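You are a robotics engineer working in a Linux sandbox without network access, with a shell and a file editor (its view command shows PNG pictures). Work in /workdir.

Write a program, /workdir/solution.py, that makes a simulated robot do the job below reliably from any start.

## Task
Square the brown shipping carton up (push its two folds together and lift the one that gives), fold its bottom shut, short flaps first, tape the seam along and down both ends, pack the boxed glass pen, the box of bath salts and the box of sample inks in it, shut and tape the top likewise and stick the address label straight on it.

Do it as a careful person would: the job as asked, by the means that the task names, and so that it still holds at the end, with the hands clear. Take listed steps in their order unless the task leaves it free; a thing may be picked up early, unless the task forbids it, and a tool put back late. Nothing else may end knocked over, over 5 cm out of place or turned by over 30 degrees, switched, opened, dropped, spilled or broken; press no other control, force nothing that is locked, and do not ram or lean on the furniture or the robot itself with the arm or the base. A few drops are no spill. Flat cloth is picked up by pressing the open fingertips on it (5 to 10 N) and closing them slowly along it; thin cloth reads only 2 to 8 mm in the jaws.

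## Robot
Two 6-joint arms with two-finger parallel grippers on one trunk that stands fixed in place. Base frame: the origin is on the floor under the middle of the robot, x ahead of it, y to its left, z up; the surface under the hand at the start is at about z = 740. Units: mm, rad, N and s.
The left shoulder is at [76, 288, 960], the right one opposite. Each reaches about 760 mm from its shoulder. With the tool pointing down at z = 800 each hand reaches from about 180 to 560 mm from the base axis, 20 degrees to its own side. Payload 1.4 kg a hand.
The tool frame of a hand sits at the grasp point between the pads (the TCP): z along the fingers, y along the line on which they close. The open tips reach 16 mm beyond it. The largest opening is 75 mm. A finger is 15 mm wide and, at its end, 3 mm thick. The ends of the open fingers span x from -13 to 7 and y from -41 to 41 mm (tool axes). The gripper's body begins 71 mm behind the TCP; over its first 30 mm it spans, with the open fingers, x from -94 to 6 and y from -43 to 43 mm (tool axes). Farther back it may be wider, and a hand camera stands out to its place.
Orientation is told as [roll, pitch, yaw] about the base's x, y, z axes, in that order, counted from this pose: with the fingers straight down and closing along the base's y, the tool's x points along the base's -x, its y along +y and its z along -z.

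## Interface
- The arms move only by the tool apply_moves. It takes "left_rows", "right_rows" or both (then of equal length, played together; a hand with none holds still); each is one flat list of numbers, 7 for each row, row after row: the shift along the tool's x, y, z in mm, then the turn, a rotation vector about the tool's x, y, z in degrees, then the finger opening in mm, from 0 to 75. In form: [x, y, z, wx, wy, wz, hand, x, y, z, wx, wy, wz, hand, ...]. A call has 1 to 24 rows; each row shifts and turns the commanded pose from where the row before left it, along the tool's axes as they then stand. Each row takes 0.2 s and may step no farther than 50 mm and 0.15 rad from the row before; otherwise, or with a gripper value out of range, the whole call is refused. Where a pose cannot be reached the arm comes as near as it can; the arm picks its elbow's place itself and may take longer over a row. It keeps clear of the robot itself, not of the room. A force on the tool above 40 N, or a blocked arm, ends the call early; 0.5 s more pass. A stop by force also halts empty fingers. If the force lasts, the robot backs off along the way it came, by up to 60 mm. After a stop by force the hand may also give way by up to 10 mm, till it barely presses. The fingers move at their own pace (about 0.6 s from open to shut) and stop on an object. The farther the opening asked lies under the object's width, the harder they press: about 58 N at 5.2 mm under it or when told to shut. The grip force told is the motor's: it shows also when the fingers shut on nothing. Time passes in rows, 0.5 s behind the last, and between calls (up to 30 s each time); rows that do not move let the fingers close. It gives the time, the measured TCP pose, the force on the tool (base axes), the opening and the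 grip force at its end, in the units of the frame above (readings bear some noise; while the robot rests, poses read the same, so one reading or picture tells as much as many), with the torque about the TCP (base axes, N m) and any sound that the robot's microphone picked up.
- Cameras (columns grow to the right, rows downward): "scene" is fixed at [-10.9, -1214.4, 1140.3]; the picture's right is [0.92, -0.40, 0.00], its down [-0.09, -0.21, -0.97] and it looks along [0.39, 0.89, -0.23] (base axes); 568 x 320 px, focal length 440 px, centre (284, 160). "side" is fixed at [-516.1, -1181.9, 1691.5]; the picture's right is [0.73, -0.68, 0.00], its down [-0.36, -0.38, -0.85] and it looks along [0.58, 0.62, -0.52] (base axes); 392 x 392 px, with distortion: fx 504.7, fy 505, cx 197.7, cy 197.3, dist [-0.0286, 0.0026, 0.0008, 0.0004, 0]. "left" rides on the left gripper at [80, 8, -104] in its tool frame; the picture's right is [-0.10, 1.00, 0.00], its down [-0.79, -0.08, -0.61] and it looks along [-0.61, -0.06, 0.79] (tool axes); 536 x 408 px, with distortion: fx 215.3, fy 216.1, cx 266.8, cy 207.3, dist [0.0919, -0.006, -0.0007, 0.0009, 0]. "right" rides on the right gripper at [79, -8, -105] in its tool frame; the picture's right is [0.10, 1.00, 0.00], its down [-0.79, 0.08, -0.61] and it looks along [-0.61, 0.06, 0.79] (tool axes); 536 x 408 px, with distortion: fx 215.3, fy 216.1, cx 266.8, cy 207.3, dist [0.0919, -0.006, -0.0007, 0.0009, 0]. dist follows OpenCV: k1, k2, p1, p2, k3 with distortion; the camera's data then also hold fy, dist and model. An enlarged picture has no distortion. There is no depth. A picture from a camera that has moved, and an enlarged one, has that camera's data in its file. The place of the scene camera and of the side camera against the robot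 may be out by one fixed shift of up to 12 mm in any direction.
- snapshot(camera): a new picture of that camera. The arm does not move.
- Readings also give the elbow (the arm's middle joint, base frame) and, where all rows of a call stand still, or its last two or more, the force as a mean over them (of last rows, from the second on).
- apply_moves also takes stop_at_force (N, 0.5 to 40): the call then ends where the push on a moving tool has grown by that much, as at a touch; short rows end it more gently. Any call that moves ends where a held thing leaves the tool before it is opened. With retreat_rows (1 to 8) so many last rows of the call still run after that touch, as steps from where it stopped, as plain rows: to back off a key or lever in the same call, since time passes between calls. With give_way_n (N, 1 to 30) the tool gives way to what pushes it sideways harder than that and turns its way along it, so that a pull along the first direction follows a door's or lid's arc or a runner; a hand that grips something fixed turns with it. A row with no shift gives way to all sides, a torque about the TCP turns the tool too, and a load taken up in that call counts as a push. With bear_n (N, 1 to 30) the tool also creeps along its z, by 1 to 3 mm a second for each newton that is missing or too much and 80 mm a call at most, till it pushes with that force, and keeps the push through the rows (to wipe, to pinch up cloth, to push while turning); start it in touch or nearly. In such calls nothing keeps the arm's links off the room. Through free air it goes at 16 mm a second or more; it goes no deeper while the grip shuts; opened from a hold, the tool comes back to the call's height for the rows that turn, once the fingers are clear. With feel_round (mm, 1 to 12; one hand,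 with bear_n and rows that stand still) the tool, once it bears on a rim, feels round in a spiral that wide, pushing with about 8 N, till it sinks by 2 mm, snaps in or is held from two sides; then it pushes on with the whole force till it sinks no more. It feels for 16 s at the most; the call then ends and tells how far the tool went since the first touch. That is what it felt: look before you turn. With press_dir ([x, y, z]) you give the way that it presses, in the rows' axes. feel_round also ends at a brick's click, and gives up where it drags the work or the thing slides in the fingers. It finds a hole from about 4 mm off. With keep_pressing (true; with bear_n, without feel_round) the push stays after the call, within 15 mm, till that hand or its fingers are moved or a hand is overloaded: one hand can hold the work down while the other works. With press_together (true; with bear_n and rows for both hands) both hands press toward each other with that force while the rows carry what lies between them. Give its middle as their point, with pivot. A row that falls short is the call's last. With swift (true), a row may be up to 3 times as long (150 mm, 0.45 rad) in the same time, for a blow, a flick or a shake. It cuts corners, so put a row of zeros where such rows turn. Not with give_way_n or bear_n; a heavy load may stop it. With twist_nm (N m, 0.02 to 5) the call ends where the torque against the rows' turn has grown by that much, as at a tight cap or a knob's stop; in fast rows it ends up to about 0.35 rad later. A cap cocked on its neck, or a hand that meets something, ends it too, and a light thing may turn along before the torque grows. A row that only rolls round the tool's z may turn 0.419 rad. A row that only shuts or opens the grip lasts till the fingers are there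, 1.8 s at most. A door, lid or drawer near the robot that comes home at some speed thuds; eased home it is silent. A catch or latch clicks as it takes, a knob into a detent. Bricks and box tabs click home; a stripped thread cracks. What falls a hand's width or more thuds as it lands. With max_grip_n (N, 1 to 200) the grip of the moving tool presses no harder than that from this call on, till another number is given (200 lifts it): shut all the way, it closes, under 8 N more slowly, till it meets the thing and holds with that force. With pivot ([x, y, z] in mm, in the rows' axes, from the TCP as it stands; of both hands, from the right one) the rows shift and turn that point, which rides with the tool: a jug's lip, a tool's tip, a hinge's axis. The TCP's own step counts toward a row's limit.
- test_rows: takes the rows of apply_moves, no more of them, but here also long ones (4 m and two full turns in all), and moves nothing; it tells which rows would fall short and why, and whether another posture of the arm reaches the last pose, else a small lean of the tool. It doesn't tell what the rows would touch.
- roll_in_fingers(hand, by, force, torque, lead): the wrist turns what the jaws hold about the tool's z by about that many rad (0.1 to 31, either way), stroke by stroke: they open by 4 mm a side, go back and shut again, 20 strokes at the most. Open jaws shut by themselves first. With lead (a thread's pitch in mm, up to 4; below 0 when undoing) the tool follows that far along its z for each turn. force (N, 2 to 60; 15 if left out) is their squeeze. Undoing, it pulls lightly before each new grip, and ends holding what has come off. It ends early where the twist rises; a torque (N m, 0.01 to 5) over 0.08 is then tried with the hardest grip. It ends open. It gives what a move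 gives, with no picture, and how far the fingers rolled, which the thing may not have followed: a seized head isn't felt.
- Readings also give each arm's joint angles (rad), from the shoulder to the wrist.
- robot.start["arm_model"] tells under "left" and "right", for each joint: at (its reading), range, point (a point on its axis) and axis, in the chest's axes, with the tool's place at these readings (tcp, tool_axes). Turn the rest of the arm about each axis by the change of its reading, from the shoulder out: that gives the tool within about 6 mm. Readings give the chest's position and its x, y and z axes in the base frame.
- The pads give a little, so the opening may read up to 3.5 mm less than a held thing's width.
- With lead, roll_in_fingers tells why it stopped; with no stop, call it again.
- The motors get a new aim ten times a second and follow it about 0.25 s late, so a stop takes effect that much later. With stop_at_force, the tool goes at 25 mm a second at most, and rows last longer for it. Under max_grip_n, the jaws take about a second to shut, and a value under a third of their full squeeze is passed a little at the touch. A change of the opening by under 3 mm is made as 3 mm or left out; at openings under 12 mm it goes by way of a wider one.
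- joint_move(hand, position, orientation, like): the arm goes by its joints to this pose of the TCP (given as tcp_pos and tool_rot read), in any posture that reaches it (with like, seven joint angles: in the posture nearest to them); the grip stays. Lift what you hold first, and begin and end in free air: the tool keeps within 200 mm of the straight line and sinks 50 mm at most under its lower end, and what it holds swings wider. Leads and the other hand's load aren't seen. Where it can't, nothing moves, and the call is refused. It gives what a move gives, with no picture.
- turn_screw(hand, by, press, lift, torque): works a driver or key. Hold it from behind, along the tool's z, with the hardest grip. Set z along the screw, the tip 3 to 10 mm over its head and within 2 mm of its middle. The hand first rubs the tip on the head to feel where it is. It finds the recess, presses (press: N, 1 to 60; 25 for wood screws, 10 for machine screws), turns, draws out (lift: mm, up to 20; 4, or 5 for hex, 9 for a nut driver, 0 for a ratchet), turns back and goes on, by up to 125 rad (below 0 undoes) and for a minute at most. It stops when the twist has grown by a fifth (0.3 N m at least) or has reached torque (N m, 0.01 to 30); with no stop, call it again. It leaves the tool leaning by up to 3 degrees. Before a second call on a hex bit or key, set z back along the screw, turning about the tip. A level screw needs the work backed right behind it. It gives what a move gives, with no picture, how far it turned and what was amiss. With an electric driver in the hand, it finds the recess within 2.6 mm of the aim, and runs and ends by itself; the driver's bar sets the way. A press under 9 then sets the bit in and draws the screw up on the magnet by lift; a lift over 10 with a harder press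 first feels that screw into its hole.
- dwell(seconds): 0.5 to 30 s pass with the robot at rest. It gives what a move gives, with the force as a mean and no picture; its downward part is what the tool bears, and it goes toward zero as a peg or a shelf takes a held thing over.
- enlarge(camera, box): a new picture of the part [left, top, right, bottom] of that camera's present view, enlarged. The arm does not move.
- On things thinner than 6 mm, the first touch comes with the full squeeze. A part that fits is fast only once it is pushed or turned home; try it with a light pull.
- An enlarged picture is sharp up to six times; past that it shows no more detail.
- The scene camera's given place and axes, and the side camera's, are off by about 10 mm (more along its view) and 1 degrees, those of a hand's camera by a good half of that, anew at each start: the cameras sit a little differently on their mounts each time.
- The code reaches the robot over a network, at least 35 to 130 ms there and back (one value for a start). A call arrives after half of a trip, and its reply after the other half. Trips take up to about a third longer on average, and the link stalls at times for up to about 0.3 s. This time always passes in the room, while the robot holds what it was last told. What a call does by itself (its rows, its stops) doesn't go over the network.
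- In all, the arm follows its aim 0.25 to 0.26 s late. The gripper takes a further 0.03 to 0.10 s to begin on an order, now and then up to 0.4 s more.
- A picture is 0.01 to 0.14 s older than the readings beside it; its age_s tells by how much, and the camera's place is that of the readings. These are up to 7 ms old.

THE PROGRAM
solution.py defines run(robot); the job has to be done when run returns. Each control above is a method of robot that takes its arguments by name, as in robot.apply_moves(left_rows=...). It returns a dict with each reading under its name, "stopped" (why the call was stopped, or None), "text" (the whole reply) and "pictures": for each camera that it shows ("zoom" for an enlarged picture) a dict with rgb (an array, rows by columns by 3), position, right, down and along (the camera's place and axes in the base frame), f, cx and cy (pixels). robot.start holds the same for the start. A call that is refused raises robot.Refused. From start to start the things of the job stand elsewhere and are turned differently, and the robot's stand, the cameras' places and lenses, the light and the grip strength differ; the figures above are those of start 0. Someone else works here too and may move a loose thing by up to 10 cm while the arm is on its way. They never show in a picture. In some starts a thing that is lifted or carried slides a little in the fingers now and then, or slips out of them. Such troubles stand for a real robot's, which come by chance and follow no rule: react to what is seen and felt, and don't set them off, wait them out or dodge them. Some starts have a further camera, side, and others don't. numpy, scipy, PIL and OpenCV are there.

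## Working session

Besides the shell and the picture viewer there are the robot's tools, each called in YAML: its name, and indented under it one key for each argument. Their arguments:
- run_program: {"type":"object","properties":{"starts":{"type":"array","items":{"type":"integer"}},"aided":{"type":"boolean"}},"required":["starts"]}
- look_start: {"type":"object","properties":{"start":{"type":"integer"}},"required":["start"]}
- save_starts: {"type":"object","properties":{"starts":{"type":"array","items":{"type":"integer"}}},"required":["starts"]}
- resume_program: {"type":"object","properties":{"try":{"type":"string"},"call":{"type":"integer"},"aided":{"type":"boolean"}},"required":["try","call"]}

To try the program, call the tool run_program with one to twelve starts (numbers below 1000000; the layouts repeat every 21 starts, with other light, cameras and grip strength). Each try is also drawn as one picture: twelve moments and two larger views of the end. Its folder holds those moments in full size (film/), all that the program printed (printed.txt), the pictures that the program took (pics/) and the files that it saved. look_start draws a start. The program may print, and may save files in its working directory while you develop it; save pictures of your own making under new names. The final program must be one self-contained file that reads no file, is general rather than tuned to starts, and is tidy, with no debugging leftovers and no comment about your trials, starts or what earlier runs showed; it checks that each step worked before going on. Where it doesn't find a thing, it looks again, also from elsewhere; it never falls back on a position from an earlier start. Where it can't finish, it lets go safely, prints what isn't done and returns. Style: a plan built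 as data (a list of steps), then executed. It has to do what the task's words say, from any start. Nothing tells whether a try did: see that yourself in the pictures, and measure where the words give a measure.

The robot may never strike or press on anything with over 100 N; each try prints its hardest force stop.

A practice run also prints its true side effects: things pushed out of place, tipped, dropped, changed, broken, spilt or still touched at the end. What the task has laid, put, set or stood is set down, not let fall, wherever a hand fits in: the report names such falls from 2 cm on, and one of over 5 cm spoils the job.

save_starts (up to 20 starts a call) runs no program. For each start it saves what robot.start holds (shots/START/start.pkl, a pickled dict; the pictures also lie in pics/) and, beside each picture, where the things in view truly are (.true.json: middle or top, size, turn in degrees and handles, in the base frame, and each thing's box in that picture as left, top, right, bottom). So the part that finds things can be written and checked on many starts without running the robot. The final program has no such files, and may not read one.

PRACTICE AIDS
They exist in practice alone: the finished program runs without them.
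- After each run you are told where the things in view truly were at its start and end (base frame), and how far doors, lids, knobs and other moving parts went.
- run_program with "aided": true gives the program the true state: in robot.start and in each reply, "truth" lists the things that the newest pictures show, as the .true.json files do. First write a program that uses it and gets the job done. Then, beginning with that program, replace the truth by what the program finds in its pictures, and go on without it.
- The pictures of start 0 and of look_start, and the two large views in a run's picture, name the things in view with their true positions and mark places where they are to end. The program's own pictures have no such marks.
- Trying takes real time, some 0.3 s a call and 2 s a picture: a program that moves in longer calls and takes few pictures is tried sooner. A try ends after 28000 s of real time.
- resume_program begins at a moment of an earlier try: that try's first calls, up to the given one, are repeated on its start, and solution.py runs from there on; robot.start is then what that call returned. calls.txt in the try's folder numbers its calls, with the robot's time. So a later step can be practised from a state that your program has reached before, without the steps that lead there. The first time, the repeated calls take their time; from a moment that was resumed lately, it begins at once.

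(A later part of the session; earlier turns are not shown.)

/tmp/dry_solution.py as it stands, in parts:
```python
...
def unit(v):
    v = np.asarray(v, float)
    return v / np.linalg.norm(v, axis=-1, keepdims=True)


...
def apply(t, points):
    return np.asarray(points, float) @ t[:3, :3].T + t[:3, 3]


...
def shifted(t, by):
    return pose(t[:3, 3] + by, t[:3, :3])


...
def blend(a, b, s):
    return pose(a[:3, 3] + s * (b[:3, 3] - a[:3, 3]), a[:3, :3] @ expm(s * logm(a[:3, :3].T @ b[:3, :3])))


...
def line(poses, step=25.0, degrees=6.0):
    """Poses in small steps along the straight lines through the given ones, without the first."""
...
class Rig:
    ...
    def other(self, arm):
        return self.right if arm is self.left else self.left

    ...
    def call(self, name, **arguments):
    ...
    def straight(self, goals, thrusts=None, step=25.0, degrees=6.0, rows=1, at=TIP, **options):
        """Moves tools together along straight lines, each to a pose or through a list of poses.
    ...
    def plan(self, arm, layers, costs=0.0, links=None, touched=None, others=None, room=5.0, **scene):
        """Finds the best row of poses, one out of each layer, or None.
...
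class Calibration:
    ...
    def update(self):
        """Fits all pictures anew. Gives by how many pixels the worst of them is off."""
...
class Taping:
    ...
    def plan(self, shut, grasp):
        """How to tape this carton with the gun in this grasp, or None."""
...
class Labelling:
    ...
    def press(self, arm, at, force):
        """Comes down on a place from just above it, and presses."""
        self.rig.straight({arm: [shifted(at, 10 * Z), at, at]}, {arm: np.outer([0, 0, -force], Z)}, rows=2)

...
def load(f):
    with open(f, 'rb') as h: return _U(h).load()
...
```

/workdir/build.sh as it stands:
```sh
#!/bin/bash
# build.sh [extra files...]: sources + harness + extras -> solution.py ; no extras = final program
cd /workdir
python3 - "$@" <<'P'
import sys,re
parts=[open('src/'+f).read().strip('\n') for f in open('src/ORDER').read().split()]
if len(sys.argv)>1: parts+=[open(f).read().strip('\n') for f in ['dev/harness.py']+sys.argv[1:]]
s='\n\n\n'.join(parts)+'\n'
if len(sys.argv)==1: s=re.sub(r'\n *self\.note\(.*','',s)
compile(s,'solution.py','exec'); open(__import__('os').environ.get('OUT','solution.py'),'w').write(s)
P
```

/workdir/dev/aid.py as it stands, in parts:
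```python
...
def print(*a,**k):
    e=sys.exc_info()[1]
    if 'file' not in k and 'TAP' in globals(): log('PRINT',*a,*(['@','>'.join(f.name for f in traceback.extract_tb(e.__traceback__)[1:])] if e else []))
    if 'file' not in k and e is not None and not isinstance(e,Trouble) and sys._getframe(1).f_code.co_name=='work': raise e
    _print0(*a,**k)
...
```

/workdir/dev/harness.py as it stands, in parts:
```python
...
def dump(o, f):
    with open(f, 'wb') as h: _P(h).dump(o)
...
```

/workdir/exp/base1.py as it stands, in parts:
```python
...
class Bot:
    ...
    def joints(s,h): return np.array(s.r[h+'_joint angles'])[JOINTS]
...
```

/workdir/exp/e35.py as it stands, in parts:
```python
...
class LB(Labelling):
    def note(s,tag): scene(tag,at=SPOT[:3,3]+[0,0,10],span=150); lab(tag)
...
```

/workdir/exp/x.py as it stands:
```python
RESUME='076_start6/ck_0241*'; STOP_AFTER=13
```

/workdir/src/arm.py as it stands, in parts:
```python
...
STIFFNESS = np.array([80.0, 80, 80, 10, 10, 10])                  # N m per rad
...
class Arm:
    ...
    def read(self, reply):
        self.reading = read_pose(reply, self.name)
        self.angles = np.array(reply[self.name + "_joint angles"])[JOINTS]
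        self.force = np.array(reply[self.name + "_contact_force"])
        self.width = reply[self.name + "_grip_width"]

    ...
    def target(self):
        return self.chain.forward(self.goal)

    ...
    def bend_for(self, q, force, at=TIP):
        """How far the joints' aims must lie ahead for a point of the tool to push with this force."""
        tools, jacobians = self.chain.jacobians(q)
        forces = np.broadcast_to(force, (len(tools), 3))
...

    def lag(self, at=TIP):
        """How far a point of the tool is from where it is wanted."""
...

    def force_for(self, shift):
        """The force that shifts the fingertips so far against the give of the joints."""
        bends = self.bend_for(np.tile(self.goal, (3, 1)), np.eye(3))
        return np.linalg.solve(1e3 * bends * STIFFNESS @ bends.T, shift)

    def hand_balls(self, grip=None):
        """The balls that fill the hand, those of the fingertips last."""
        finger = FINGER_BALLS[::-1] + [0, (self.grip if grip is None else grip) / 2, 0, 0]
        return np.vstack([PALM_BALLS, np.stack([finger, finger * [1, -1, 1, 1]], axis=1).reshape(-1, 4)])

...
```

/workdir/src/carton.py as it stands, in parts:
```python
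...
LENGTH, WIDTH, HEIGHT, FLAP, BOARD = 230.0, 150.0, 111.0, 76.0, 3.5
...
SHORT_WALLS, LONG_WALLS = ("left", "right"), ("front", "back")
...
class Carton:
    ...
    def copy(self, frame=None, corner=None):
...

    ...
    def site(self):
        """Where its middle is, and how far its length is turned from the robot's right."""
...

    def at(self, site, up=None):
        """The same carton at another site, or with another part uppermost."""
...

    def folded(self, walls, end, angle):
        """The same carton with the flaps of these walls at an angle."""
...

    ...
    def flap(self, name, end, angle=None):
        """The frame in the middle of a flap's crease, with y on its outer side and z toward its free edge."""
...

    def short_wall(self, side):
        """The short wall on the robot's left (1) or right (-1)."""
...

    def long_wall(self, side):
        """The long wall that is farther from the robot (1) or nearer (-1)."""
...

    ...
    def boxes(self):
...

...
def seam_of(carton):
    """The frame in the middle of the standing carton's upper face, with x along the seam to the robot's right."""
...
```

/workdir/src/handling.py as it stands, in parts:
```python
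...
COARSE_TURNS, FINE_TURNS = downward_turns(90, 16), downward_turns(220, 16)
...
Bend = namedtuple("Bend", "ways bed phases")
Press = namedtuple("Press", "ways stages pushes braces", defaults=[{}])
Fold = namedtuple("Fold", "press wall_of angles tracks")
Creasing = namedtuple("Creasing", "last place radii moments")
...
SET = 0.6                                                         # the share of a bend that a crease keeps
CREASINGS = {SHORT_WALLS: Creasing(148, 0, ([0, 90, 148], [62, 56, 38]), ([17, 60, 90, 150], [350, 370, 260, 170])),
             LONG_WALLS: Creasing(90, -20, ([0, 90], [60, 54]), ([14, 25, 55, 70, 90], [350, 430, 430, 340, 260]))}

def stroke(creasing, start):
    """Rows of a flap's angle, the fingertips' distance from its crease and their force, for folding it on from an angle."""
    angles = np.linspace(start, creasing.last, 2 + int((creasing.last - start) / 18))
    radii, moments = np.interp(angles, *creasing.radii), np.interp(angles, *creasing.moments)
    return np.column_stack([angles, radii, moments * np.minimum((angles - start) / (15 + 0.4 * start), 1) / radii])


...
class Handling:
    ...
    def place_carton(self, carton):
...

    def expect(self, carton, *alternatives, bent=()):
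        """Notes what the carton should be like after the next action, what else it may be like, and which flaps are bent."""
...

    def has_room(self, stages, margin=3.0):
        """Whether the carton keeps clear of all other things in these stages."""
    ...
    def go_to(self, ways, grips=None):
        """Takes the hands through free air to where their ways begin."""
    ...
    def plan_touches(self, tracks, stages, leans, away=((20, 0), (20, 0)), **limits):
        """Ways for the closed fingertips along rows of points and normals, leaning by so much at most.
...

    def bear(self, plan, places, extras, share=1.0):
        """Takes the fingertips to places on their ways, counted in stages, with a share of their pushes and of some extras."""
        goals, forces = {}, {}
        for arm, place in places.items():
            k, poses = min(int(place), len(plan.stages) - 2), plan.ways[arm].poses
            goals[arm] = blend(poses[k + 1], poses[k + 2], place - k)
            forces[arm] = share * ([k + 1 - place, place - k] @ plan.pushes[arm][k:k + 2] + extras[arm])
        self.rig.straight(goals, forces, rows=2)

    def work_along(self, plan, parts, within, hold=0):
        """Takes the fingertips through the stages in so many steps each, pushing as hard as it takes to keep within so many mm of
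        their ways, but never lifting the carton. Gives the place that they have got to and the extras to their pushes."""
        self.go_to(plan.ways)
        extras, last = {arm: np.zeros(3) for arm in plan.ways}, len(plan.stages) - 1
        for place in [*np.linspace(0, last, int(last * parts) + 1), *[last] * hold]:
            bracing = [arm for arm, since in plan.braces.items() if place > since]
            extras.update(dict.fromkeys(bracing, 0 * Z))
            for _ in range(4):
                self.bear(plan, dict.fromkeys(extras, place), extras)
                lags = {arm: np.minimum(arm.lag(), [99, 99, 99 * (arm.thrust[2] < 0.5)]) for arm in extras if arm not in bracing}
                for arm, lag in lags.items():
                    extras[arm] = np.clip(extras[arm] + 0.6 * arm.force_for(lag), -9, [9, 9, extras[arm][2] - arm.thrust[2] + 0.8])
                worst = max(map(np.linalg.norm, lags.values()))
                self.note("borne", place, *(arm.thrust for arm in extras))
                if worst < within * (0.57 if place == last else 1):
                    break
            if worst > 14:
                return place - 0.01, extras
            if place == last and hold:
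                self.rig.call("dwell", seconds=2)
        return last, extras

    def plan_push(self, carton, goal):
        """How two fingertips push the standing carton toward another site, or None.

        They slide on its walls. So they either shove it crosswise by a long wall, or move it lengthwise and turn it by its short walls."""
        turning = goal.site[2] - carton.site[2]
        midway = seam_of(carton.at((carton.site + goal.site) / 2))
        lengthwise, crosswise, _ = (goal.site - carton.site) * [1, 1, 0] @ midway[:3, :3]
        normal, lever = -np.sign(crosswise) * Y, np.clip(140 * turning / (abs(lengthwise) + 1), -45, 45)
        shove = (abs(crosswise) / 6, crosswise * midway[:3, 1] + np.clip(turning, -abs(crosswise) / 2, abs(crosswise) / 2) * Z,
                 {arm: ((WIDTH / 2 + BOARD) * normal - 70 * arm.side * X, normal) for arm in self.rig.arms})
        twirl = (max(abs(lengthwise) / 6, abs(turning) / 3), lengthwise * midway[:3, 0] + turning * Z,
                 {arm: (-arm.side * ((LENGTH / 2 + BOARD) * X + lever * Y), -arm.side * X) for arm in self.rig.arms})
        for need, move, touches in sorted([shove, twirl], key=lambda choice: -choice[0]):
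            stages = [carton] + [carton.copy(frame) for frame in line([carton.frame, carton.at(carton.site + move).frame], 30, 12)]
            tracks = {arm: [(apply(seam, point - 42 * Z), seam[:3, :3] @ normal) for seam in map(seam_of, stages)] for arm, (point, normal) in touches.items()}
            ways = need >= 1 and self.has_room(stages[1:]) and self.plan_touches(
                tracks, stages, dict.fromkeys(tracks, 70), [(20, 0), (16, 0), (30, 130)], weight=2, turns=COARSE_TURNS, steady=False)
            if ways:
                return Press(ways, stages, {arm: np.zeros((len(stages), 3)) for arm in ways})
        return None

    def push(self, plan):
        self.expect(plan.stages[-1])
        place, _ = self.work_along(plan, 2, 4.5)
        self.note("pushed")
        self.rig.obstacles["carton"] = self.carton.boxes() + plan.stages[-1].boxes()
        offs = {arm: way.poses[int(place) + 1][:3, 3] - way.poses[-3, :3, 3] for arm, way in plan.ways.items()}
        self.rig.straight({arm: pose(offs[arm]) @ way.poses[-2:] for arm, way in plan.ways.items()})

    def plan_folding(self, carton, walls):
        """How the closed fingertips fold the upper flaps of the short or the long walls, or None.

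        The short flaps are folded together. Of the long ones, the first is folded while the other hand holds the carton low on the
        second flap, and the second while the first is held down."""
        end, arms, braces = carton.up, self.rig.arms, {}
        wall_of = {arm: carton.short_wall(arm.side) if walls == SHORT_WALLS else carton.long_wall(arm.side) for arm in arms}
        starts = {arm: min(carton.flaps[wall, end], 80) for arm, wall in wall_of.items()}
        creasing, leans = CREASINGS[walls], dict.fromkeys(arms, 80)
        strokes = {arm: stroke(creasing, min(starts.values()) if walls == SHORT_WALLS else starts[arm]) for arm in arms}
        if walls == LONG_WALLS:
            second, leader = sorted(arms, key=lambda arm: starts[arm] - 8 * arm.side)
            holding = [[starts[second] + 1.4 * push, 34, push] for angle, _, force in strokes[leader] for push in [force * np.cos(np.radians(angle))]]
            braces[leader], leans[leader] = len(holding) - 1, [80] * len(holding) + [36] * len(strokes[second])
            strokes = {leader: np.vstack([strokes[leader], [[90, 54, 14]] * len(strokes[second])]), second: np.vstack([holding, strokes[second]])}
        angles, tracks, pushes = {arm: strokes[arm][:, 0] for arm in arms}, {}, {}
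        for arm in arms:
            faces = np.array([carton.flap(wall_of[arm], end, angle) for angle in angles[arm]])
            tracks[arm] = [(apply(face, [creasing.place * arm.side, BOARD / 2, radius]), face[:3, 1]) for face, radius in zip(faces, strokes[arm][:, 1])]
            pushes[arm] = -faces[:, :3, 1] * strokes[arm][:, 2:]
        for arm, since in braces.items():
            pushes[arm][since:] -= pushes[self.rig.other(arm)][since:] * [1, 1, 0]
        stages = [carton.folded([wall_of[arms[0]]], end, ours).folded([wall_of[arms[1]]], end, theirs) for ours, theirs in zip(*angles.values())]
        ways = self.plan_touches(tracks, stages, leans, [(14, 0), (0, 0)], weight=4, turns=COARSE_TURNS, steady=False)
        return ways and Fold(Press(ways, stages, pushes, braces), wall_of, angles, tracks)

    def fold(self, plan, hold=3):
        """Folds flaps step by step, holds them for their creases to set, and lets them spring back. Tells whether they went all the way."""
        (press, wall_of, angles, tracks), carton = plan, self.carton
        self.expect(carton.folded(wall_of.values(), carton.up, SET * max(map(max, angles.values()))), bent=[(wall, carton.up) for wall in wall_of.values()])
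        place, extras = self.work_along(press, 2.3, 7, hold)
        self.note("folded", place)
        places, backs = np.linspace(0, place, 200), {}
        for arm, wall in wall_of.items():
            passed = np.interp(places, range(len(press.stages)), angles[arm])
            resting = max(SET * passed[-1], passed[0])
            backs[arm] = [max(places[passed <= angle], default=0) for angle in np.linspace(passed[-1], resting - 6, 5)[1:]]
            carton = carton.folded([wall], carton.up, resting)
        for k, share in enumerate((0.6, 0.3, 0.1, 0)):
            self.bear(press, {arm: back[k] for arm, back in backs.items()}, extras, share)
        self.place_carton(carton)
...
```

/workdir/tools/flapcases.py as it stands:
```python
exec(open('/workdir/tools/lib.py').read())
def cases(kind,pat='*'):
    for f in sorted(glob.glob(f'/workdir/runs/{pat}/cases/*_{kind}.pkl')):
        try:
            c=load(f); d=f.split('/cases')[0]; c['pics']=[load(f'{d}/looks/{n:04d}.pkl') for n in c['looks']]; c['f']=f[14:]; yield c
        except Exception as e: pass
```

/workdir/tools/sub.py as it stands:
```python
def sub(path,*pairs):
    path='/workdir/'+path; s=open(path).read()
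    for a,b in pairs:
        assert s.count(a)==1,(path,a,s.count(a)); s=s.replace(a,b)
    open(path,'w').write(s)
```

```bash
cd /workdir && sed -n 114,123p dev/harness.py | cut -c1-520; python3 - <<'P'
exec(open('/workdir/tools/sub.py').read())
s=open('src/handling.py').read()
a=s.index("    def bear(self"); b=s.index("    def plan_push(self")
s=s[:a]+'''    def bear(self, plan, places, extras, share=1.0):
        """Takes the fingertips to places on their ways, counted in stages, with a share of their pushes and of some extra ones."""
        goals, forces = {}, {}
        for arm, place in places.items():
            k, poses = min(int(place), len(plan.stages) - 2), plan.ways[arm].poses
            goals[arm] = blend(poses[k + 1], poses[k + 2], place - k)
            forces[arm] = share * (row_at(plan.pushes[arm], place) - extras[arm] * row_at(plan.tracks[arm], place)[1])
        self.rig.straight(goals, forces, rows=2)

    def work_along(self, plan, parts, within, hold=0):
        """Takes the fingertips through the stages in so many steps each, pushing on the card as hard as it takes to keep within so
        many mm of their ways. Gives the place that they have got to and their extra pushes."""
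        self.go_to(plan.ways)
        extras, last = dict.fromkeys(plan.ways, 0.0), len(plan.stages) - 1
        for place in [*np.linspace(0, last, int(last * parts) + 1), *[last] * hold]:
            bracing = [arm for arm, since in plan.braces.items() if place > since]
            extras.update(dict.fromkeys(bracing, 0.0))
            inward = {arm: -unit(row_at(plan.tracks[arm], place)[1]) for arm in extras if arm not in bracing}
            for _ in range(4):
                self.bear(plan, dict.fromkeys(extras, place), extras)
                lags = {arm: arm.lag() @ way for arm, way in inward.items()}
                extras.update({arm: np.clip(extras[arm] + 0.6 * lag * arm.stiffness(inward[arm]), -5, 9) for arm, lag in lags.items()})
                worst = max(map(abs, lags.values()))
                self.note("borne", place, *(arm.thrust for arm in self.rig.arms))
                if worst < within * (0.5 if place == last else 1):
                    break
            if worst > 12:
                return place - 0.01, extras
            if place == last and hold:
                self.rig.call("dwell", seconds=2)
        return last, extras

    def pull_up(self, arms):
        """Takes hands that have lost their way on the carton straight up from where they are."""
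        self.rig.straight({arm: arm.tool for arm in arms}, rows=2)
        for arm, _ in product(arms, range(3)):
            with suppress(Trouble):
                self.rig.straight({arm: shifted(arm.target, 25 * Z - 6 * unit((arm.target[:3, 3] - arm.chain.points[0]) * [1, 1, 0]))})

'''+s[b:]
a=s.index("    def plan_push(self"); b=s.index("    def plan_folding(self")
s=s[:a]+'''    def plan_push(self, carton, goal):
        """How two fingertips push the standing carton toward another site, or None.

        They slide on its walls. So they either shove it crosswise by a long wall, or move it lengthwise and turn it by its short walls;
        where these are out of reach, they turn it by its long walls."""
        turning, arms = goal.site[2] - carton.site[2], self.rig.arms
        midway = seam_of(carton.at((carton.site + goal.site) / 2))
        lengthwise, crosswise, _ = (goal.site - carton.site) * [1, 1, 0] @ midway[:3, :3]
        normal, lever = -np.sign(crosswise) * Y, np.clip(140 * turning / (abs(lengthwise) + 1), -45, 45)
        shove = (abs(crosswise) / 6, crosswise * midway[:3, 1] + np.clip(turning, -abs(crosswise) / 2, abs(crosswise) / 2) * Z,
                 {arm: ((WIDTH / 2 + BOARD) * normal - 70 * arm.side * X, normal) for arm in arms})
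        twirl = (max(abs(lengthwise) / 6, abs(turning) / 3), lengthwise * midway[:3, 0] + turning * Z,
                 {arm: (-arm.side * ((LENGTH / 2 + BOARD) * X + lever * Y), -arm.side * X) for arm in arms})
        leftward = np.sign(seam_of(carton)[1, 1]) * Y
        swing = (min(abs(turning) / 15, 1), np.clip(turning, -30, 30) * Z,
                 {arm: (arm.side * ((WIDTH / 2 + BOARD) * leftward + 60 * np.sign(turning) * np.cross(Z, leftward)), arm.side * leftward) for arm in arms})
        for need, move, touches in sorted([shove, twirl, swing], key=lambda choice: -choice[0]):
            stages = [carton] + [carton.copy(frame) for frame in line([carton.frame, carton.at(carton.site + move).frame], 30, 12)]
            tracks = {arm: [(apply(seam, point - 42 * Z), seam[:3, :3] @ normal) for seam in map(seam_of, stages)] for arm, (point, normal) in touches.items()}
            ways = need >= 1 and self.has_room(stages[1:]) and self.plan_touches(
                tracks, stages, dict.fromkeys(arms, 70), [(20, 0), (16, 0), (30, 130)], weight=2, turns=COARSE_TURNS, steady=False)
            if ways:
                return Press(ways, stages, tracks, dict.fromkeys(arms, np.zeros((len(stages), 3))))
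        return None

    def push(self, plan):
        self.expect(plan.stages[-1])
        place, _ = self.work_along(plan, 2, 4)
        self.note("pushed")
        self.rig.obstacles["carton"] = self.carton.boxes() + plan.stages[-1].boxes()
        if place < len(plan.stages) - 1:
            self.pull_up(plan.ways)
        else:
            self.rig.straight({arm: way.poses[-2:] for arm, way in plan.ways.items()})

'''+s[b:]
a=s.index("    def plan_folding(self")
s=s[:a]+'''    def plan_folding(self, carton, walls):
        """How the closed fingertips fold the upper flaps of the short or the long walls, or None.

        The short flaps are folded together. Of the long ones, the first is folded while the other hand holds the carton low on the
        second flap, and the second while the first is held down."""
        end, arms, creasing = carton.up, self.rig.arms, CREASINGS[walls]
        wall_of = {arm: carton.short_wall(arm.side) if walls == SHORT_WALLS else carton.long_wall(arm.side) for arm in arms}
        starts = {arm: min(carton.flaps[wall, end], 80) for arm, wall in wall_of.items()}
        strokes = {arm: stroke(creasing, min(starts.values()) if walls == SHORT_WALLS else starts[arm]) for arm in arms}
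        angles, tracks, pushes, braces, leans = {}, {}, {}, {}, dict.fromkeys(arms, 80)
        if walls == LONG_WALLS:
            second, leader = sorted(arms, key=lambda arm: starts[arm] - 8 * arm.side)
            holding = [[starts[second] + 1.4 * push, 34, push] for push in strokes[leader][:, 2] * np.cos(np.radians(strokes[leader][:, 0]))]
            holding[-1], count = [starts[second] - 12, 40, 0], len(strokes[second]) + 1
            braces[leader], leans[leader] = len(holding) - 1, [80] * len(holding) + [36] * count
            strokes = {leader: np.vstack([strokes[leader], [[90, 54, 14]] * count]),
                       second: np.vstack([holding, [starts[second] - 8, 60, 0], strokes[second]])}
        for arm in arms:
            faces = np.array([carton.flap(wall_of[arm], end, angle) for angle in strokes[arm][:, 0]])
            tracks[arm] = [(apply(face, [creasing.place * arm.side, BOARD / 2, radius]), face[:3, 1]) for face, radius in zip(faces, strokes[arm][:, 1])]
            angles[arm], pushes[arm] = strokes[arm][:, 0], -faces[:, :3, 1] * strokes[arm][:, 2:]
        for arm, since in braces.items():
            pushes[arm][since:] -= pushes[self.rig.other(arm)][since:] * [1, 1, 0]
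        stages = [carton.folded([wall_of[arms[0]]], end, ours).folded([wall_of[arms[1]]], end, theirs) for ours, theirs in zip(*angles.values())]
        ways = self.plan_touches(tracks, stages, leans, [(14, 0), (0, 0)], weight=4, turns=COARSE_TURNS, steady=False)
        return ways and Fold(Press(ways, stages, tracks, pushes, braces), wall_of, angles)

    def fold(self, plan, hold=3):
        """Folds flaps step by step, holds them for their creases to set, and lets them spring back. Tells whether they went all the way."""
        (press, wall_of, angles), carton = plan, self.carton
        place, extras = self.work_along(press, 2.3, 6, hold)
        self.note("folded", place)
        places, backs = np.linspace(0, place, 200), {}
        for arm, wall in wall_of.items():
            passed = np.interp(places, range(len(press.stages)), angles[arm])
            resting = max(SET * passed[-1], carton.flaps[wall, carton.up])
            backs[arm] = [max(places[passed <= angle], default=0) for angle in np.linspace(passed[-1], resting - 6, 5)[1:]]
            carton = carton.folded([wall], carton.up, resting)
        self.expect(carton, bent=[(wall, carton.up) for wall in wall_of.values()])
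        if place < len(press.stages) - 1:
            self.pull_up(press.ways)
            return False
        for k, share in enumerate((0.6, 0.3, 0.1, 0)):
            self.bear(press, {arm: back[k] for arm, back in backs.items()}, extras, share)
        self.place_carton(carton)
        self.rig.straight({arm: shifted(arm.target, 22 * unit(0.7 * Z + row_at(press.tracks[arm], back[-1])[1])) for arm, back in backs.items()})
        return True
'''
open('src/handling.py','w').write(s)
sub('src/handling.py',
('"ways stages pushes braces"','"ways stages tracks pushes braces"'),('"press wall_of angles tracks"','"press wall_of angles"'),
('''def stroke(creasing''','''def row_at(rows, place):
    """What lies at a place between rows."""
    k = min(int(place), len(rows) - 2)
    return (k + 1 - place) * np.array(rows[k]) + (place - k) * np.array(rows[k + 1])


def stroke(creasing'''))
s=open('src/arm.py').read()
a=s.index("    def force_for"); b=s.index("    def hand_balls")
s=s[:a]+'''    def stiffness(self, way):
        """The force in N that it takes to shift the fingertips by a mm in a direction, against the give of the joints."""
        return 1e-3 / (self.bend_for(self.goal, way) ** 2 @ STIFFNESS)

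'''+s[b:]
open('src/arm.py','w').write(s)
P
grep -n "def seam_of" -A8 src/carton.py
```

```text
_call0=Rig.call; TRACE=[]
def _call_traced(self,name,**k):
    t0=time.time(); r=_call0(self,name,**k)
    if 'TAP' in globals() and not globals().get('DRY'):
        fr=[f.name for f in traceback.extract_stack()[:-1] if f.filename.endswith('solution.py') and f.name not in('play','run','call')]
        with open('trace.txt','a') as h:
            print(TAP.n,f"{r.get('time',0):.0f}s +{time.time()-t0:.1f}",'>'.join(fr[-3:]),*[f"| {a.name[0]} {apply(a.tool,TIP).round().astype(int)} e{apply(a.tool,TIP)-apply(a.target,TIP)} {gap(a.tool,a.target)[1]:.1f}d L{np.degrees(np.abs(a.lead).max()):.1f} F{a.force.round().astype(int)} w{a.width:.0f}" for a in self.arms if a.name+'_rows' in k or k.get('camera')==a.name],r['stopped'] or '',file=h)
    return r
Rig.call=_call_traced
96:def seam_of(carton):
97-    """The frame in the middle of the standing carton's upper face, with x along the seam to the robot's right."""
98-    return flat(*carton.site[:2], carton.site[2] - 90, carton.frame[2, 3] + (HEIGHT + BOARD) / 2)
```

```bash
cd /workdir && python3 - <<'P'
exec(open('/workdir/tools/sub.py').read())
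sub('src/handling.py',
('''        (press, wall_of, angles), carton = plan, self.carton
''','''        (press, wall_of, angles), carton = plan, self.carton
        flaps = [(wall, carton.up) for wall in wall_of.values()]
        self.expect(carton, bent=flaps)
'''),
('self.expect(carton, bent=[(wall, carton.up) for wall in wall_of.values()])','self.expect(carton, bent=flaps)'))
sub('dev/harness.py',("""r['stopped'] or '',file=h)
""","""r['stopped'] or '',file=h)
        with open('joints.pkl','ab') as h:
            for a in self.arms:
                if a.name+'_rows' in k: pickle.dump((TAP.n,a.name,'>'.join(fr[-3:]),a.goal,a.q,a.way,a.lead,a.push,a.weight,len(k[a.name+'_rows'])//7,a.angles,a.sent),h)
"""))
P
./build.sh dev/aid.py exp/x.py; cat > /tmp/fc.py <<'E'
exec(open('/workdir/tools/flapcases.py').read())
n=0
for c in cases('carton','*'):
    if c['flaps'] and c['true'] is not None and c['found'] is not None:
        print(c['f'],[(fl[0],round(c['true'].flaps[fl]),round(c['found'].flaps[fl]),round(c['guesses'][0].flaps[fl])) for fl in c['flaps']],c['looks'])
E
python3 /tmp/fc.py
```

```text
074_start3/cases/0241_carton.pkl [('left', 96, 96, 89), ('right', 97, 97, 89)] [239, 241]
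075_start3/cases/0300_carton.pkl [('back', 51, 49, 54), ('front', 53, 52, 54)] [298, 300]
075_start3/cases/0382_carton.pkl [('front', 90, 74, 90), ('back', 90, 56, 90)] [380, 382]
075_start3/cases/0644_carton.pkl [('left', 90, 88, 89), ('right', 89, 88, 89)] [642, 644]
075_start3/cases/0703_carton.pkl [('front', 50, 50, 54), ('back', 53, 50, 54)] [701, 703]
075_start3/cases/0784_carton.pkl [('front', 90, 73, 90), ('back', 90, 43, 90)] [782, 784]
076_start5/cases/0280_carton.pkl [('left', 89, 86, 89), ('right', 91, 90, 89)] [278, 280]
076_start5/cases/0342_carton.pkl [('back', 53, 56, 54), ('front', 53, 72, 54)] [340, 342]
076_start5/cases/0733_carton.pkl [('left', 90, 88, 89), ('right', 91, 91, 89)] [731, 733]
076_start6/cases/0241_carton.pkl [('left', 89, 88, 89), ('right', 88, 88, 89)] [239, 241]
076_start7/cases/0281_carton.pkl [('left', 93, 90, 89), ('right', 89, 90, 89)] [279, 281]
076_start7/cases/0344_carton.pkl [('back', 53, 79, 54), ('front', 53, 76, 54)] [342, 344]
076_start7/cases/0693_carton.pkl [('left', 91, 88, 89), ('right', 89, 88, 89)] [691, 693]
076_start7/cases/0756_carton.pkl [('front', 53, 49, 54), ('back', 53, 52, 54)] [754, 756]
078_start6/cases/0570_carton.pkl [('right', 1, 2, 54)] [564, 566, 568, 570]
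078_start6/cases/0678_carton.pkl [('right', 1, 1, 54)] [676, 678]
079_start6/cases/0300_carton.pkl [('front', 1, 52, 54)] [298, 300]
080_start6/cases/0307_carton.pkl [('back', 20, 54, 54), ('front', 53, 54, 54)] [305, 307]
```

resume_program:
  try: "076_start6"
  call: 241
  aided: true

```text
start 6: the program ran to its end; ended at 822 s after 207 calls; force stops 0; side effects: none; picture: runs/081_start6/film.png
truly, at the start (base frame, mm): brown shipping carton middle [482.0, -117.0, 742.0], turned -86.0 degrees; boxed glass pen middle [393.0, 162.0, 756.0], turned -112.0 degrees; brown shipping carton inside top [432.0, -120.0, 818.0], turned -86.0 degrees; box of bath salts middle [511.0, 323.0, 760.0], turned -104.0 degrees; box of sample inks middle [547.0, 114.0, 762.0], turned -52.0 degrees; address label middle [663.0, 167.0, 815.0], turned -115.0 degrees; brown shipping carton left bottom flap middle [389.0, -83.0, 748.0], turned to 0.0 degrees (shut 90.0, open 0.0); brown shipping carton front bottom flap middle [388.0, -123.0, 742.0], turned to 0.0 degrees (shut 90.0, open 0.0); brown shipping carton left wall middle [479.0, -77.0, 748.0], turned to 2.0 degrees (shut 90.0, open 0.0); brown shipping carton back bottom flap middle [398.0, -273.0, 751.0], turned to 0.0 degrees (shut 90.0, open 0.0); brown shipping carton right bottom flap middle [405.0, -313.0, 744.0], turned to -0.0 degrees (shut 90.0, open 0.0); brown shipping carton back wall middle [492.0, -266.0, 751.0], turned to 178.0 degrees (shut 90.0, open 0.0); brown shipping carton left top flap middle [568.0, -71.0, 748.0], turned to 0.0 degrees (shut 90.0, open 0.0); label feeder middle [686.0, 156.0, 777.0], turned -115.0 degrees; brown shipping carton front top flap middle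 [575.0, -110.0, 742.0], turned to 0.0 degrees (shut 90.0, open 0.0); brown shipping carton right wall middle [495.0, -307.0, 744.0], turned to 2.0 degrees (shut 90.0, open 0.0)
truly, at the end (base frame, mm): brown shipping carton middle [513.0, -162.0, 797.0], turned -88.0 degrees; boxed glass pen middle [361.0, 425.0, 756.0], turned -90.0 degrees; brown shipping carton inside top [437.0, -165.0, 748.0], turned -88.0 degrees; box of bath salts middle [511.0, 323.0, 760.0], turned -104.0 degrees; box of sample inks middle [628.0, 420.0, 762.0], turned -1.0 degrees; address label middle [663.0, 167.0, 815.0], turned -115.0 degrees; brown shipping carton back top flap middle [360.0, -174.0, 891.0], turned to 0.1 degrees (shut 90.0, open 0.0); brown shipping carton right top flap middle [441.0, -285.0, 887.0], turned to 0.0 degrees (shut 90.0, open 0.0); brown shipping carton left top flap middle [432.0, -52.0, 887.0], turned to 0.5 degrees (shut 90.0, open 0.0); brown shipping carton front top flap middle [513.0, -162.0, 891.0], turned to 1.0 degrees (shut 90.0, open 0.0); brown shipping carton back wall middle [360.0, -174.0, 797.0], turned to 92.6 degrees (shut 90.0, open 0.0); brown shipping carton right wall middle [441.0, -285.0, 797.0], turned to 87.4 degrees (shut 90.0, open 0.0); brown shipping carton left wall middle [432.0, -52.0, 797.0], turned to 87.4 degrees (shut 90.0, open 0.0); brown shipping carton right bottom flap middle [438.0, -247.0, 746.0], turned to 89.9 degrees (shut 90.0, open 0.0); brown shipping carton back bottom flap middle [398.0, -173.0, 742.0], turned to 90.2 degrees (shut 90.0, open 0.0); brown shipping carton front bottom flap middle [475.0, -164.0, 742.0], turned to 90.2 degrees (shut 90.0, open 0.0)
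truly, parts that move: brown shipping carton left bottom flap turns from 90 (shut) to 0 (open) degrees: 0 at the start, 0 to 90 on the way, 89.9 at the end; brown shipping carton front bottom flap turns from 90 (shut) to 0 (open) degrees: 0 at the start, 0 to 90.3 on the way, 90.2 at the end; brown shipping carton left wall turns from 90 (shut) to 0 (open) degrees: 2 at the start, 2 to 90.9 on the way, 87.4 at the end; brown shipping carton back bottom flap turns from 90 (shut) to 0 (open) degrees: 0 at the start, 0 to 90.3 on the way, 90.2 at the end; brown shipping carton right bottom flap turns from 90 (shut) to 0 (open) degrees: -0 at the start, -0 to 90 on the way, 89.9 at the end; brown shipping carton back wall turns from 90 (shut) to 0 (open) degrees: 178 at the start, 89.1 to 178 on the way, 92.6 at the end; brown shipping carton left top flap turns from 90 (shut) to 0 (open) degrees: 0 at the start, 0 to 0.5 on the way, 0.5 at the end; brown shipping carton front top flap turns from 90 (shut) to 0 (open) degrees: 0 at the start, 0 to 1.3 on the way, 1 at the end
stopped after step 13
```

```bash
cd /workdir && sed -n '/STEP 11/,$p' runs/081_start6/log.txt | sed 's/up-1.00 //; s/, /,/g' | awk '!/borne|roller/ || NR%3==0' | cut -c1-170
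```

```text
241 0s STEP 11 fold the long flaps of the bottom
247 483s   . arrived l[-2.8  1.5  1.2] r[ 1.2 -0.7  0.8] | [424.1,-174.8,3.7] c88.3 [0,88,0,89] [0,0,1,0]
248 484s   . borne 0.0 [0.0,0.0,0.0] [0.0,0.0,0.0] l[0.3 2.3 1.3] r[ 0.3 -0.3 -2.2] | [424.6,-175.0,3.5] c88.6 [0,88,0,89] [0,0,1,0]
251 487s   . borne 1.5 [0.3,-1.0,0.0] [-0.1,0.4,0.0] l[1.  0.4 1.9] r[ 2.2 -1.9  2.1] | [425.4,-175.6,16.7] c89.3 [0,88,0,89] [0,0,1,0]
254 490s   . borne 3.0 [1.0,-1.7,0.0] [-0.3,0.6,0.0] l[1.8 0.3 4.9] r[ 0.5 -0.8  0.9] | [429.0,-171.8,31.1] c89.4 [0,88,0,89] [0,0,1,0]
257 494s   . borne 4.0 [0.3,-0.4,0.0] [-0.8,1.0,0.0] l[ 2.4 -0.   1.8] r[2.  1.2 0.3] | [429.6,-169.5,40.1] c90.9 [0,88,0,89] [0,0,1,0]
257 494s   . pushed l[ 2.4 -0.   1.8] r[2.  1.2 0.3] | [429.6,-169.5,40.1] c90.9 [0,88,0,89] [0,0,1,0]
262 503s   seen [432.8,-170.0,40.6] c90.3 [0,88,1,88] [1,-2,0,1] cpu1
262 503s   true [429.6,-169.5,40.1] c90.9 [0,88,0,89] [0,0,1,0] 
268 517s   . arrived l[ 0.9 -0.3  0.1] r[-0.6  0.5  2.1] | [429.6,-169.5,40.1] c90.9 [0,88,0,89] [0,0,1,0]
270 519s   . borne 0.4 [-2.0,-1.7,-0.4] [1.9,1.6,-0.7] l[ -0.2   1.6 -11.6] r[ 1.5 -2.1 -2.5] | [438.6,-173.1,48.0] c89.4 [6,88,1,89] [0,0,1,0]
273 522s   . borne 1.8 [-4.6,-3.9,-1.0] [4.5,3.9,-3.1] l[ -0.8   1.9 -12. ] r[ 2.6 -4.2 -3.2] | [436.3,-170.3,47.8] c87.4 [26,88,4,89] [0,0,1,0]
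276 526s   . borne 3.1 [-3.3,-2.9,-0.6] [3.1,2.7,-4.4] l[ -0.6   1.6 -12.9] r[ 0.4 -3.3 -2.1] | [436.6,-170.4,47.6] c87.4 [46,88,4,89] [0,0,1,0]
279 529s   . borne 4.5 [-1.5,-1.3,-0.2] [1.5,1.3,-4.4] l[ 2.6  0.8 -8.8] r[ 2.9 -2.4  1.2] | [438.5,-170.8,46.8] c87.5 [64,88,4,89] [0,0,1,0]
282 532s   . borne 5.8 [-0.0,-0.0,-0.0] [0.2,0.2,-4.5] l[-0.4 -1.3 -2.5] r[ 4.3 -1.2  2.7] | [438.6,-170.8,46.8] c87.4 [83,89,2,90] [0,0,1,0]
285 535s   . borne 7.2 [-0.2,-0.1,0.0] [0.0,0.0,-14.0] l[ 0.3  1.6 -7.2] r[ 3.5 -1.4 -2.3] | [438.5,-170.8,46.8] c87.4 [90,90,2,90] [0,0,1,0]
288 538s   . borne 8.5 [-2.8,-2.4,-1.2] [2.4,2.1,-14.0] l[ 3.1  2.2 -5.7] r[ 4.6 -1.1 -2.6] | [438.5,-170.9,46.8] c87.4 [90,90,7,90] [0,0,1,0]
291 541s   . borne 9.9 [-5.3,-4.5,-4.7] [4.6,3.9,-14.0] l[ 3.8  0.5 -5.3] r[ 5.2 -1.  -2.1] | [438.1,-171.4,47.0] c87.4 [90,90,32,90] [1,0,0,0]
294 545s   . borne 10.8 [-3.6,-3.1,-5.7] [3.7,3.1,-14.0] l[-4.3 -2.5 -9.9] r[ 4.9 -1.8 -2.5] | [438.1,-171.4,47.0] c87.4 [90,90,59,90] [1,0,0,0]
297 548s   . borne 11.2 [-1.7,-1.5,-3.5] [3.0,2.6,-14.0] l[-1.6  1.8 -2.8] r[ 4.5 -1.5 -2.5] | [438.5,-170.9,46.8] c87.4 [90,90,59,90] [0,0,1,0]
300 551s   . borne 12.1 [-0.8,-0.7,-3.7] [1.3,1.1,-14.0] l[12.4  4.1  7.8] r[ 4.3 -1.9 -2.6] | [438.1,-171.1,46.9] c87.4 [90,90,60,90] [0,0,0,0]
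303 554s   . borne 12.6 [-0.6,-0.6,-5.4] [0.6,0.5,-14.0] l[8.7 4.6 2.9] r[ 3.9 -2.9 -2.3] | [437.7,-171.7,46.8] c87.4 [90,90,74,90] [1,0,0,0]
308 562s   . borne 13.0 [-0.0,-0.0,-5.5] [0.0,0.0,-14.0] l[9.  4.7 0.5] r[ 3.2 -2.7 -2.7] | [437.6,-171.7,46.8] c87.4 [90,90,87,90] [1,0,0,0]
311 568s   . folded 13.0 l[ 8.5  4.2 -1.3] r[ 3.3 -2.6 -2.7] | [437.6,-171.7,46.8] c87.4 [90,90,90,90] [1,0,0,0]
320 582s   seen [440.6,-172.7,46.6] c87.6 [54,88,55,88] [1,-1,1,0] cpu1
320 582s   true [437.5,-171.7,46.8] c87.4 [53,89,52,90] [1,0,0,0] 
320 582s   end True cpu8
320 582s CHECKPOINT s12
320 582s STEP 12 tape the bottom
326 597s   relook 0 tape gun [ 365.2 -704.4] -134 err [-3.8  3.4  0. ] 0.2 tilt 0 
331 601s   relook 1 tape gun [ 365.9 -703.7] -133 err [-4.7  3.3  0. ] 0.7 tilt 0 
342 611s   grasp0 tape gun unseen w 21.8 true-old [-5.6 -3.8  1.4] 0
350 626s   . arrived l[-3.5 -0.1 -1.7] r[1.7 3.6 7.8] | [437.5,-171.8,46.8] c87.4 [53,89,52,90] [1,0,0,0]
353 632s   . roller [138.5,-52.0,90.0,0.0,0.0] [143.7,5.3,-45.1] l[-2.6  1.4 -5.9] r[3.2 0.7 7.8] | [438.0,-172.1,46.9] c87.4 [90,90,90,90] [1,0,0,0]
357 638s   >>  ['heard: rip']
357 638s   . roller [130.5,-44.0,90.0,-5.0,0.0] [124.8,1.5,-42.0] l[ 2.2 -3.1 -6. ] r[-0.7  2.7  1.3] | [437.8,-171.8,46.9] c87.4 [90,90,90,90] [1,0,0,0]
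358 640s   >>  ['heard: rip']
359 641s   . roller [130.5,-4.0,90.0,-5.0,0.0] [124.8,2.1,-1.6] l[ 2.2 -3.1 -6. ] r[-0.4  2.6  1.7] | [437.8,-171.8,46.9] c87.4 [90,90,90,90] [1,0,0,0]
361 643s   >>  ['heard: rip']
361 643s   . roller [130.5,4.0,90.0,-5.0,0.0] [117.2,4.1,13.2] l[ 2.2 -3.1 -6. ] r[-3.2  7.   8. ] | [437.8,-171.8,46.8] c87.4 [90,90,90,90] [1,0,0,0]
362 646s   >>  ['heard: rip']
365 655s   >>  ['heard: rip,rip,rip,rip']
368 661s   . arrived l[-0.2 -0.3 -5.6] r[-3.5 11.4  9.8] | [438.0,-171.7,46.9] c87.4 [90,90,90,90] [1,0,0,0]
369 663s   . braced l[-0.8  2.  -4.6] r[-3.5 11.3  9.3] | [437.9,-171.7,46.9] c87.4 [90,90,90,90] [1,0,0,0]
372 667s   >>  ['heard: rip']
373 669s   >>  ['heard: rip']
373 669s   . roller [-130.5,-48.0,40.0,5.0,0.0] [-130.4,4.6,-42.9] l[-1.2  1.9 -5.1] r[ 5.  -1.4  9. ] | [438.0,-171.7,46.9] c87.4 [90,90,90,90] [1,0,0,0]
375 671s   >>  ['heard: snap']
375 671s   . roller [-132.4,-48.0,52.0,3.0,0.0] [-133.8,8.3,-39.4] l[-0.9  2.1 -5.2] r[ 3.9  0.8 11. ] | [438.0,-171.7,46.9] c87.4 [90,90,90,90] [1,0,0,0]
387 692s   relook 1 tape gun [ 365.6 -707.9] -135 err [-4.5  3.2  0. ] 0.8 tilt 0 
391 701s   seen [437.9,-174.3,46.8] c87.9 [90,90,90,90] [4,3,2,1] cpu1
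391 701s   true [438.0,-171.8,47.0] c87.4 [90,90,90,90] [1,0,0,0] 
400 715s   taped True
400 715s   end True cpu5
400 715s CHECKPOINT s13
400 715s STEP 13 stand the carton upright
406 731s   . arrived l[-1.8 -0.5  0.7] r[ 2.1 -0.5  4. ] | [438.0,-171.8,47.0] c87.4 [90,90,90,90] [1,0,0,0]
409 734s   . borne 1.0 [-0.1,0.1,0.0] [-0.3,0.4,0.0] l[-1.6  0.3 -0.7] r[ 2.6  2.9 -2.2] | [437.9,-169.8,38.1] c87.4 [90,90,90,90] [1,0,0,0]
412 737s   . borne 2.5 [0.3,-0.7,0.0] [-0.1,0.3,0.0] l[ 1.   0.7 -0.4] r[ 2.2  0.1 -1.8] | [437.9,-169.3,21.1] c87.4 [90,90,90,90] [1,0,0,0]
415 740s   . borne 4.0 [0.1,-1.0,0.0] [-0.0,0.2,0.0] l[-0.8 -1.1 -0.4] r[ 1.6 -0.2 -1.6] | [435.6,-168.3,4.4] c87.4 [90,90,90,90] [1,0,0,0]
415 740s   . pushed l[-0.8 -1.1 -0.4] r[ 1.6 -0.2 -1.6] | [435.6,-168.3,4.4] c87.4 [90,90,90,90] [1,0,0,0]
420 750s   seen [439.1,-167.2,4.9] c86.9 [90,90,90,90] [1,3,4,2] cpu1
420 750s   true [435.6,-168.3,4.4] c87.4 [90,90,90,90] [1,0,0,0] 
425 763s   . arrived l[-0.   0.6  0.7] r[ 0.4 -0.9 -0.1] | [435.7,-168.3,4.4] c87.4 [90,90,90,90] [1,0,0,0]
427 766s   . clamped l[-0.4 -3.  -0.8] r[-0.5  3.9 -1.2] | [435.0,-167.2,4.7] c87.4 [90,90,90,90] [1,0,0,0]
429 775s   . carried l[-3.  -3.8  3.9] r[ 1.5  2.5 -1.5] | [431.5,-166.5,2.3] up-0.00 c87.4 [90,90,90,90] [1,0,0,0]
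434 786s   seen [435.7,-165.4,2.5] up0.00 c87.2 [90,90,90,90] [1,1,1,2] cpu1
434 786s   true [431.9,-166.8,2.5] up-0.00 c87.4 [90,90,90,90] [1,0,0,0] 
439 800s   . arrived l[-3.5  0.9 -4.3] r[-1.8  1.4 -7.2] | [431.8,-166.8,2.4] up0.00 c87.4 [90,90,90,90] [1,0,0,0]
441 803s   . clamped l[-0.9 -3.8  0.6] r[ 0.1  4.2 -2. ] | [431.4,-165.7,3.1] up0.00 c87.4 [90,90,90,90] [1,0,0,0]
443 812s   . carried l[-2.  -3.9  5.1] r[2.  2.2 0.6] | [432.1,-167.8,2.1] up1.00 c87.4 [90,90,90,90] [1,0,0,0]
448 821s   seen [437.1,-167.8,2.3] up1.00 c87.8 [90,90,90,90] [2,1,0,1] cpu1
448 821s   true [433.2,-168.0,2.0] up1.00 c87.4 [90,90,90,90] [1,0,0,0] 
448 821s   end True cpu7
448 821s CHECKPOINT s14
448 821s PRINT stopped after step 13 @ run><lambda>>work
```

```bash
cd /workdir && cat > tools/jl.py <<'E'
import pickle,sys,numpy as np
np.set_printoptions(precision=2,suppress=True,linewidth=200)
def joints(run):
    out=[]
    with open(f'/workdir/runs/{run}/joints.pkl','rb') as h:
        while True:
            try: out.append(pickle.load(h))
            except EOFError: return out
if __name__=='__main__':
    last=None
    for n,name,where,goal,q,way,lead,push,w,rows,ang,sent in joints(sys.argv[1]):
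        if name==sys.argv[2]:
            if int(sys.argv[3])<=n<=int(sys.argv[4]): print(n,where[:8],'goal',np.degrees(goal).round(1),'d',np.degrees(goal-last).round(1),'way',way.astype(int),'res',np.degrees(goal-q),'lead',np.degrees(lead).round(1))
            last=goal
E
python3 tools/jl.py 081_start6 left 265 273 | tr -s ' '
```

```text
265 travel>< goal [24.6 58. 52.9 20.7 21.1 28.4] d [ -7.9 55.8 -53.3 -11.4 -42.9 -45.7] way [ 1 1 -1 -1 -1 -1] res [ 0.15 0.38 -0.67 0.47 0.08 0.17] lead [0. 0. 0. 0. 0. 0.]
266 settle>< goal [24.6 58. 52.9 20.7 21.1 28.4] d [0. 0. 0. 0. 0. 0.] way [ 1 1 -1 1 1 1] res [ 0.09 0.21 0.01 -0.43 -0.49 -0.2 ] lead [ 0.1 0.3 -0.6 0.4 0.1 0.2]
267 settle>< goal [24.6 58. 52.9 20.7 21.1 28.4] d [0. 0. 0. 0. 0. 0.] way [ 1 1 -1 -1 -1 -1] res [-0.02 -0.02 0.01 0.87 0.49 0.06] lead [ 0.2 0.5 -0.6 0. -0.4 -0. ]
268 settle>< goal [24.6 58. 52.9 20.7 21.1 28.4] d [0. 0. 0. 0. 0. 0.] way [ 1 1 -1 1 1 -1] res [-0.03 0.09 0.01 0.03 -0.37 0.17] lead [ 0.2 0.5 -0.6 0.8 0.1 -0. ]
269 straight goal [25.9 55.6 57.8 15.9 22.2 30.7] d [ 1.3 -2.3 4.9 -4.8 1. 2.4] way [ 1 -1 1 -1 1 1] res [-0.02 -0.64 -0.98 0.37 -0.56 0.08] lead [ 0.1 0.1 -0. 0. 0. -0. ]
270 straight goal [26.1 55.3 58.5 15.3 22.3 31.1] d [ 0.2 -0.3 0.7 -0.6 0.2 0.3] way [ 1 -1 1 -1 1 1] res [ 0.07 -0.4 -1.23 0.29 -0.69 -0.09] lead [ 0.1 0.1 -0. 0. 0. -0. ]
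271 straight goal [26.3 55. 59.1 14.6 22.5 31.4] d [ 0.2 -0.3 0.6 -0.6 0.2 0.3] way [ 1 -1 1 -1 1 1] res [ 0.11 -0.5 -1.27 0.4 -0.64 -0.32] lead [ 0.1 0.1 -0. 0. 0. -0. ]
272 straight goal [26.4 54.9 59.3 14.4 22.5 31.5] d [ 0.1 -0.1 0.2 -0.2 0.1 0.1] way [ 1 -1 1 -1 1 1] res [ 0.06 -0.43 -1.36 0.6 -0.59 -0.45] lead [ 0.1 0.1 -0. 0. 0. -0. ]
273 straight goal [26.4 54.8 59.4 14.4 22.6 31.6] d [ 0. -0. 0.1 -0.1 0. 0. ] way [ 1 -1 1 -1 1 1] res [ 0.08 -0.51 -1.01 -0.27 -0.58 0.22] lead [ 0.1 0.1 -0. 0. 0. -0. ]
```

```bash
cd /workdir && grep -n "brightness" src/*.py | cut -c1-170; cat > /tmp/fc.py <<'E'
exec(open('/workdir/tools/flapcases.py').read())
import time
C=[c for c in cases('carton','*') if c['true'] is not None and c['found'] is not None and c['true'].up!=0 and abs(c['true'].frame[2,2])>.99 and np.abs(c['found'].site-c['true'].site).max()<9 and c['true'].corner>80]
pickle.dump([(c['f'],c['pics'][-2:],c['found'],c['true'],c['flaps']) for c in C],open('/tmp/fcs.pkl','wb'))
print(len(C))
E
python3 /tmp/fc.py; grep -n "def pixels" -A8 src/cam.py; grep -n "def shows" -A6 src/cam.py; grep -n "def panels" -A12 src/carton.py;  grep -n "def flap(" -A6 src/carton.py
```

```text
src/cam.py:93:    def brightness(self):
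src/cam.py:94:        """The logarithm of the brightness, 0 for the table."""
src/cam.py:101:                like = np.clip(self.brightness + 0.5, 0, 1.2)
src/cam.py:103:                like = np.clip(1.2 - np.linalg.norm(self.tint, axis=2) / 0.25, 0, 1) * np.clip(2 + 2.5 * self.brightness, 0, 1)
src/sight.py:115:        steps = np.diff(sample(picture.brightness, picture.pixels(points)), axis=1)[:, 0]
83
42:    def pixels(self, points):
43-        """Where points of the base frame appear."""
44-        points = np.asarray(points, float)
45-        return self.project(apply(inv(self.frame), points.reshape(-1, 3))).reshape(points.shape[:-1] + (2,))
46-
47-    def on_plane(self, pixels, height):
48-        """The points of a level plane that these pixels show."""
49-        rays = self.rays(pixels) @ self.frame[:3, :3].T
50-        return self.frame[:3, 3] + rays * ((height - self.frame[2, 3]) / np.minimum(rays[:, 2], -1e-3))[:, None]
64:    def shows(self, points):
65-        """Which points of the base frame are in view."""
66-        return self.clear(self.pixels(points)) & ((points - self.frame[:3, 3]) @ self.frame[:3, 2] > 15)
67-
68-    def find_grey(self):
69-        """The colour of the bare table, or None where too little of it is in view."""
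70-        v, u = np.mgrid[2:self.height:5, 2:self.width:5].reshape(2, -1)
64:    def panels(self):
65-        """A box for each wall and flap."""
66-        boxes = {}
67-        for name in WALLS:
68-            half = np.array([WIDTH, BOARD, HEIGHT - 2 * BOARD] if name in SHORT_WALLS else [LENGTH, BOARD, HEIGHT]) / 2
69-            boxes[name] = Box(self.wall(name), -half, half)
70-            for end in (TOP, BOTTOM):
71-                boxes[name, end] = Box(self.flap(name, end), [3 - half[0], -BOARD / 2, 0], [half[0] - 3, BOARD / 2, FLAP])
72-        return boxes
73-
74-    def boxes(self):
75-        return list(self.panels().values())
76-
50:    def flap(self, name, end, angle=None):
51-        """The frame in the middle of a flap's crease, with y on its outer side and z toward its free edge."""
52-        angle = self.flaps[name, end] if angle is None else angle
53-        height = HEIGHT / 2 - (BOARD if name in SHORT_WALLS else 0)
54-        return self.wall(name) @ pose(Z * end * height, np.diag([end, 1.0, end]) @ rot(X, angle))
55-
56-    def short_wall(self, side):
```

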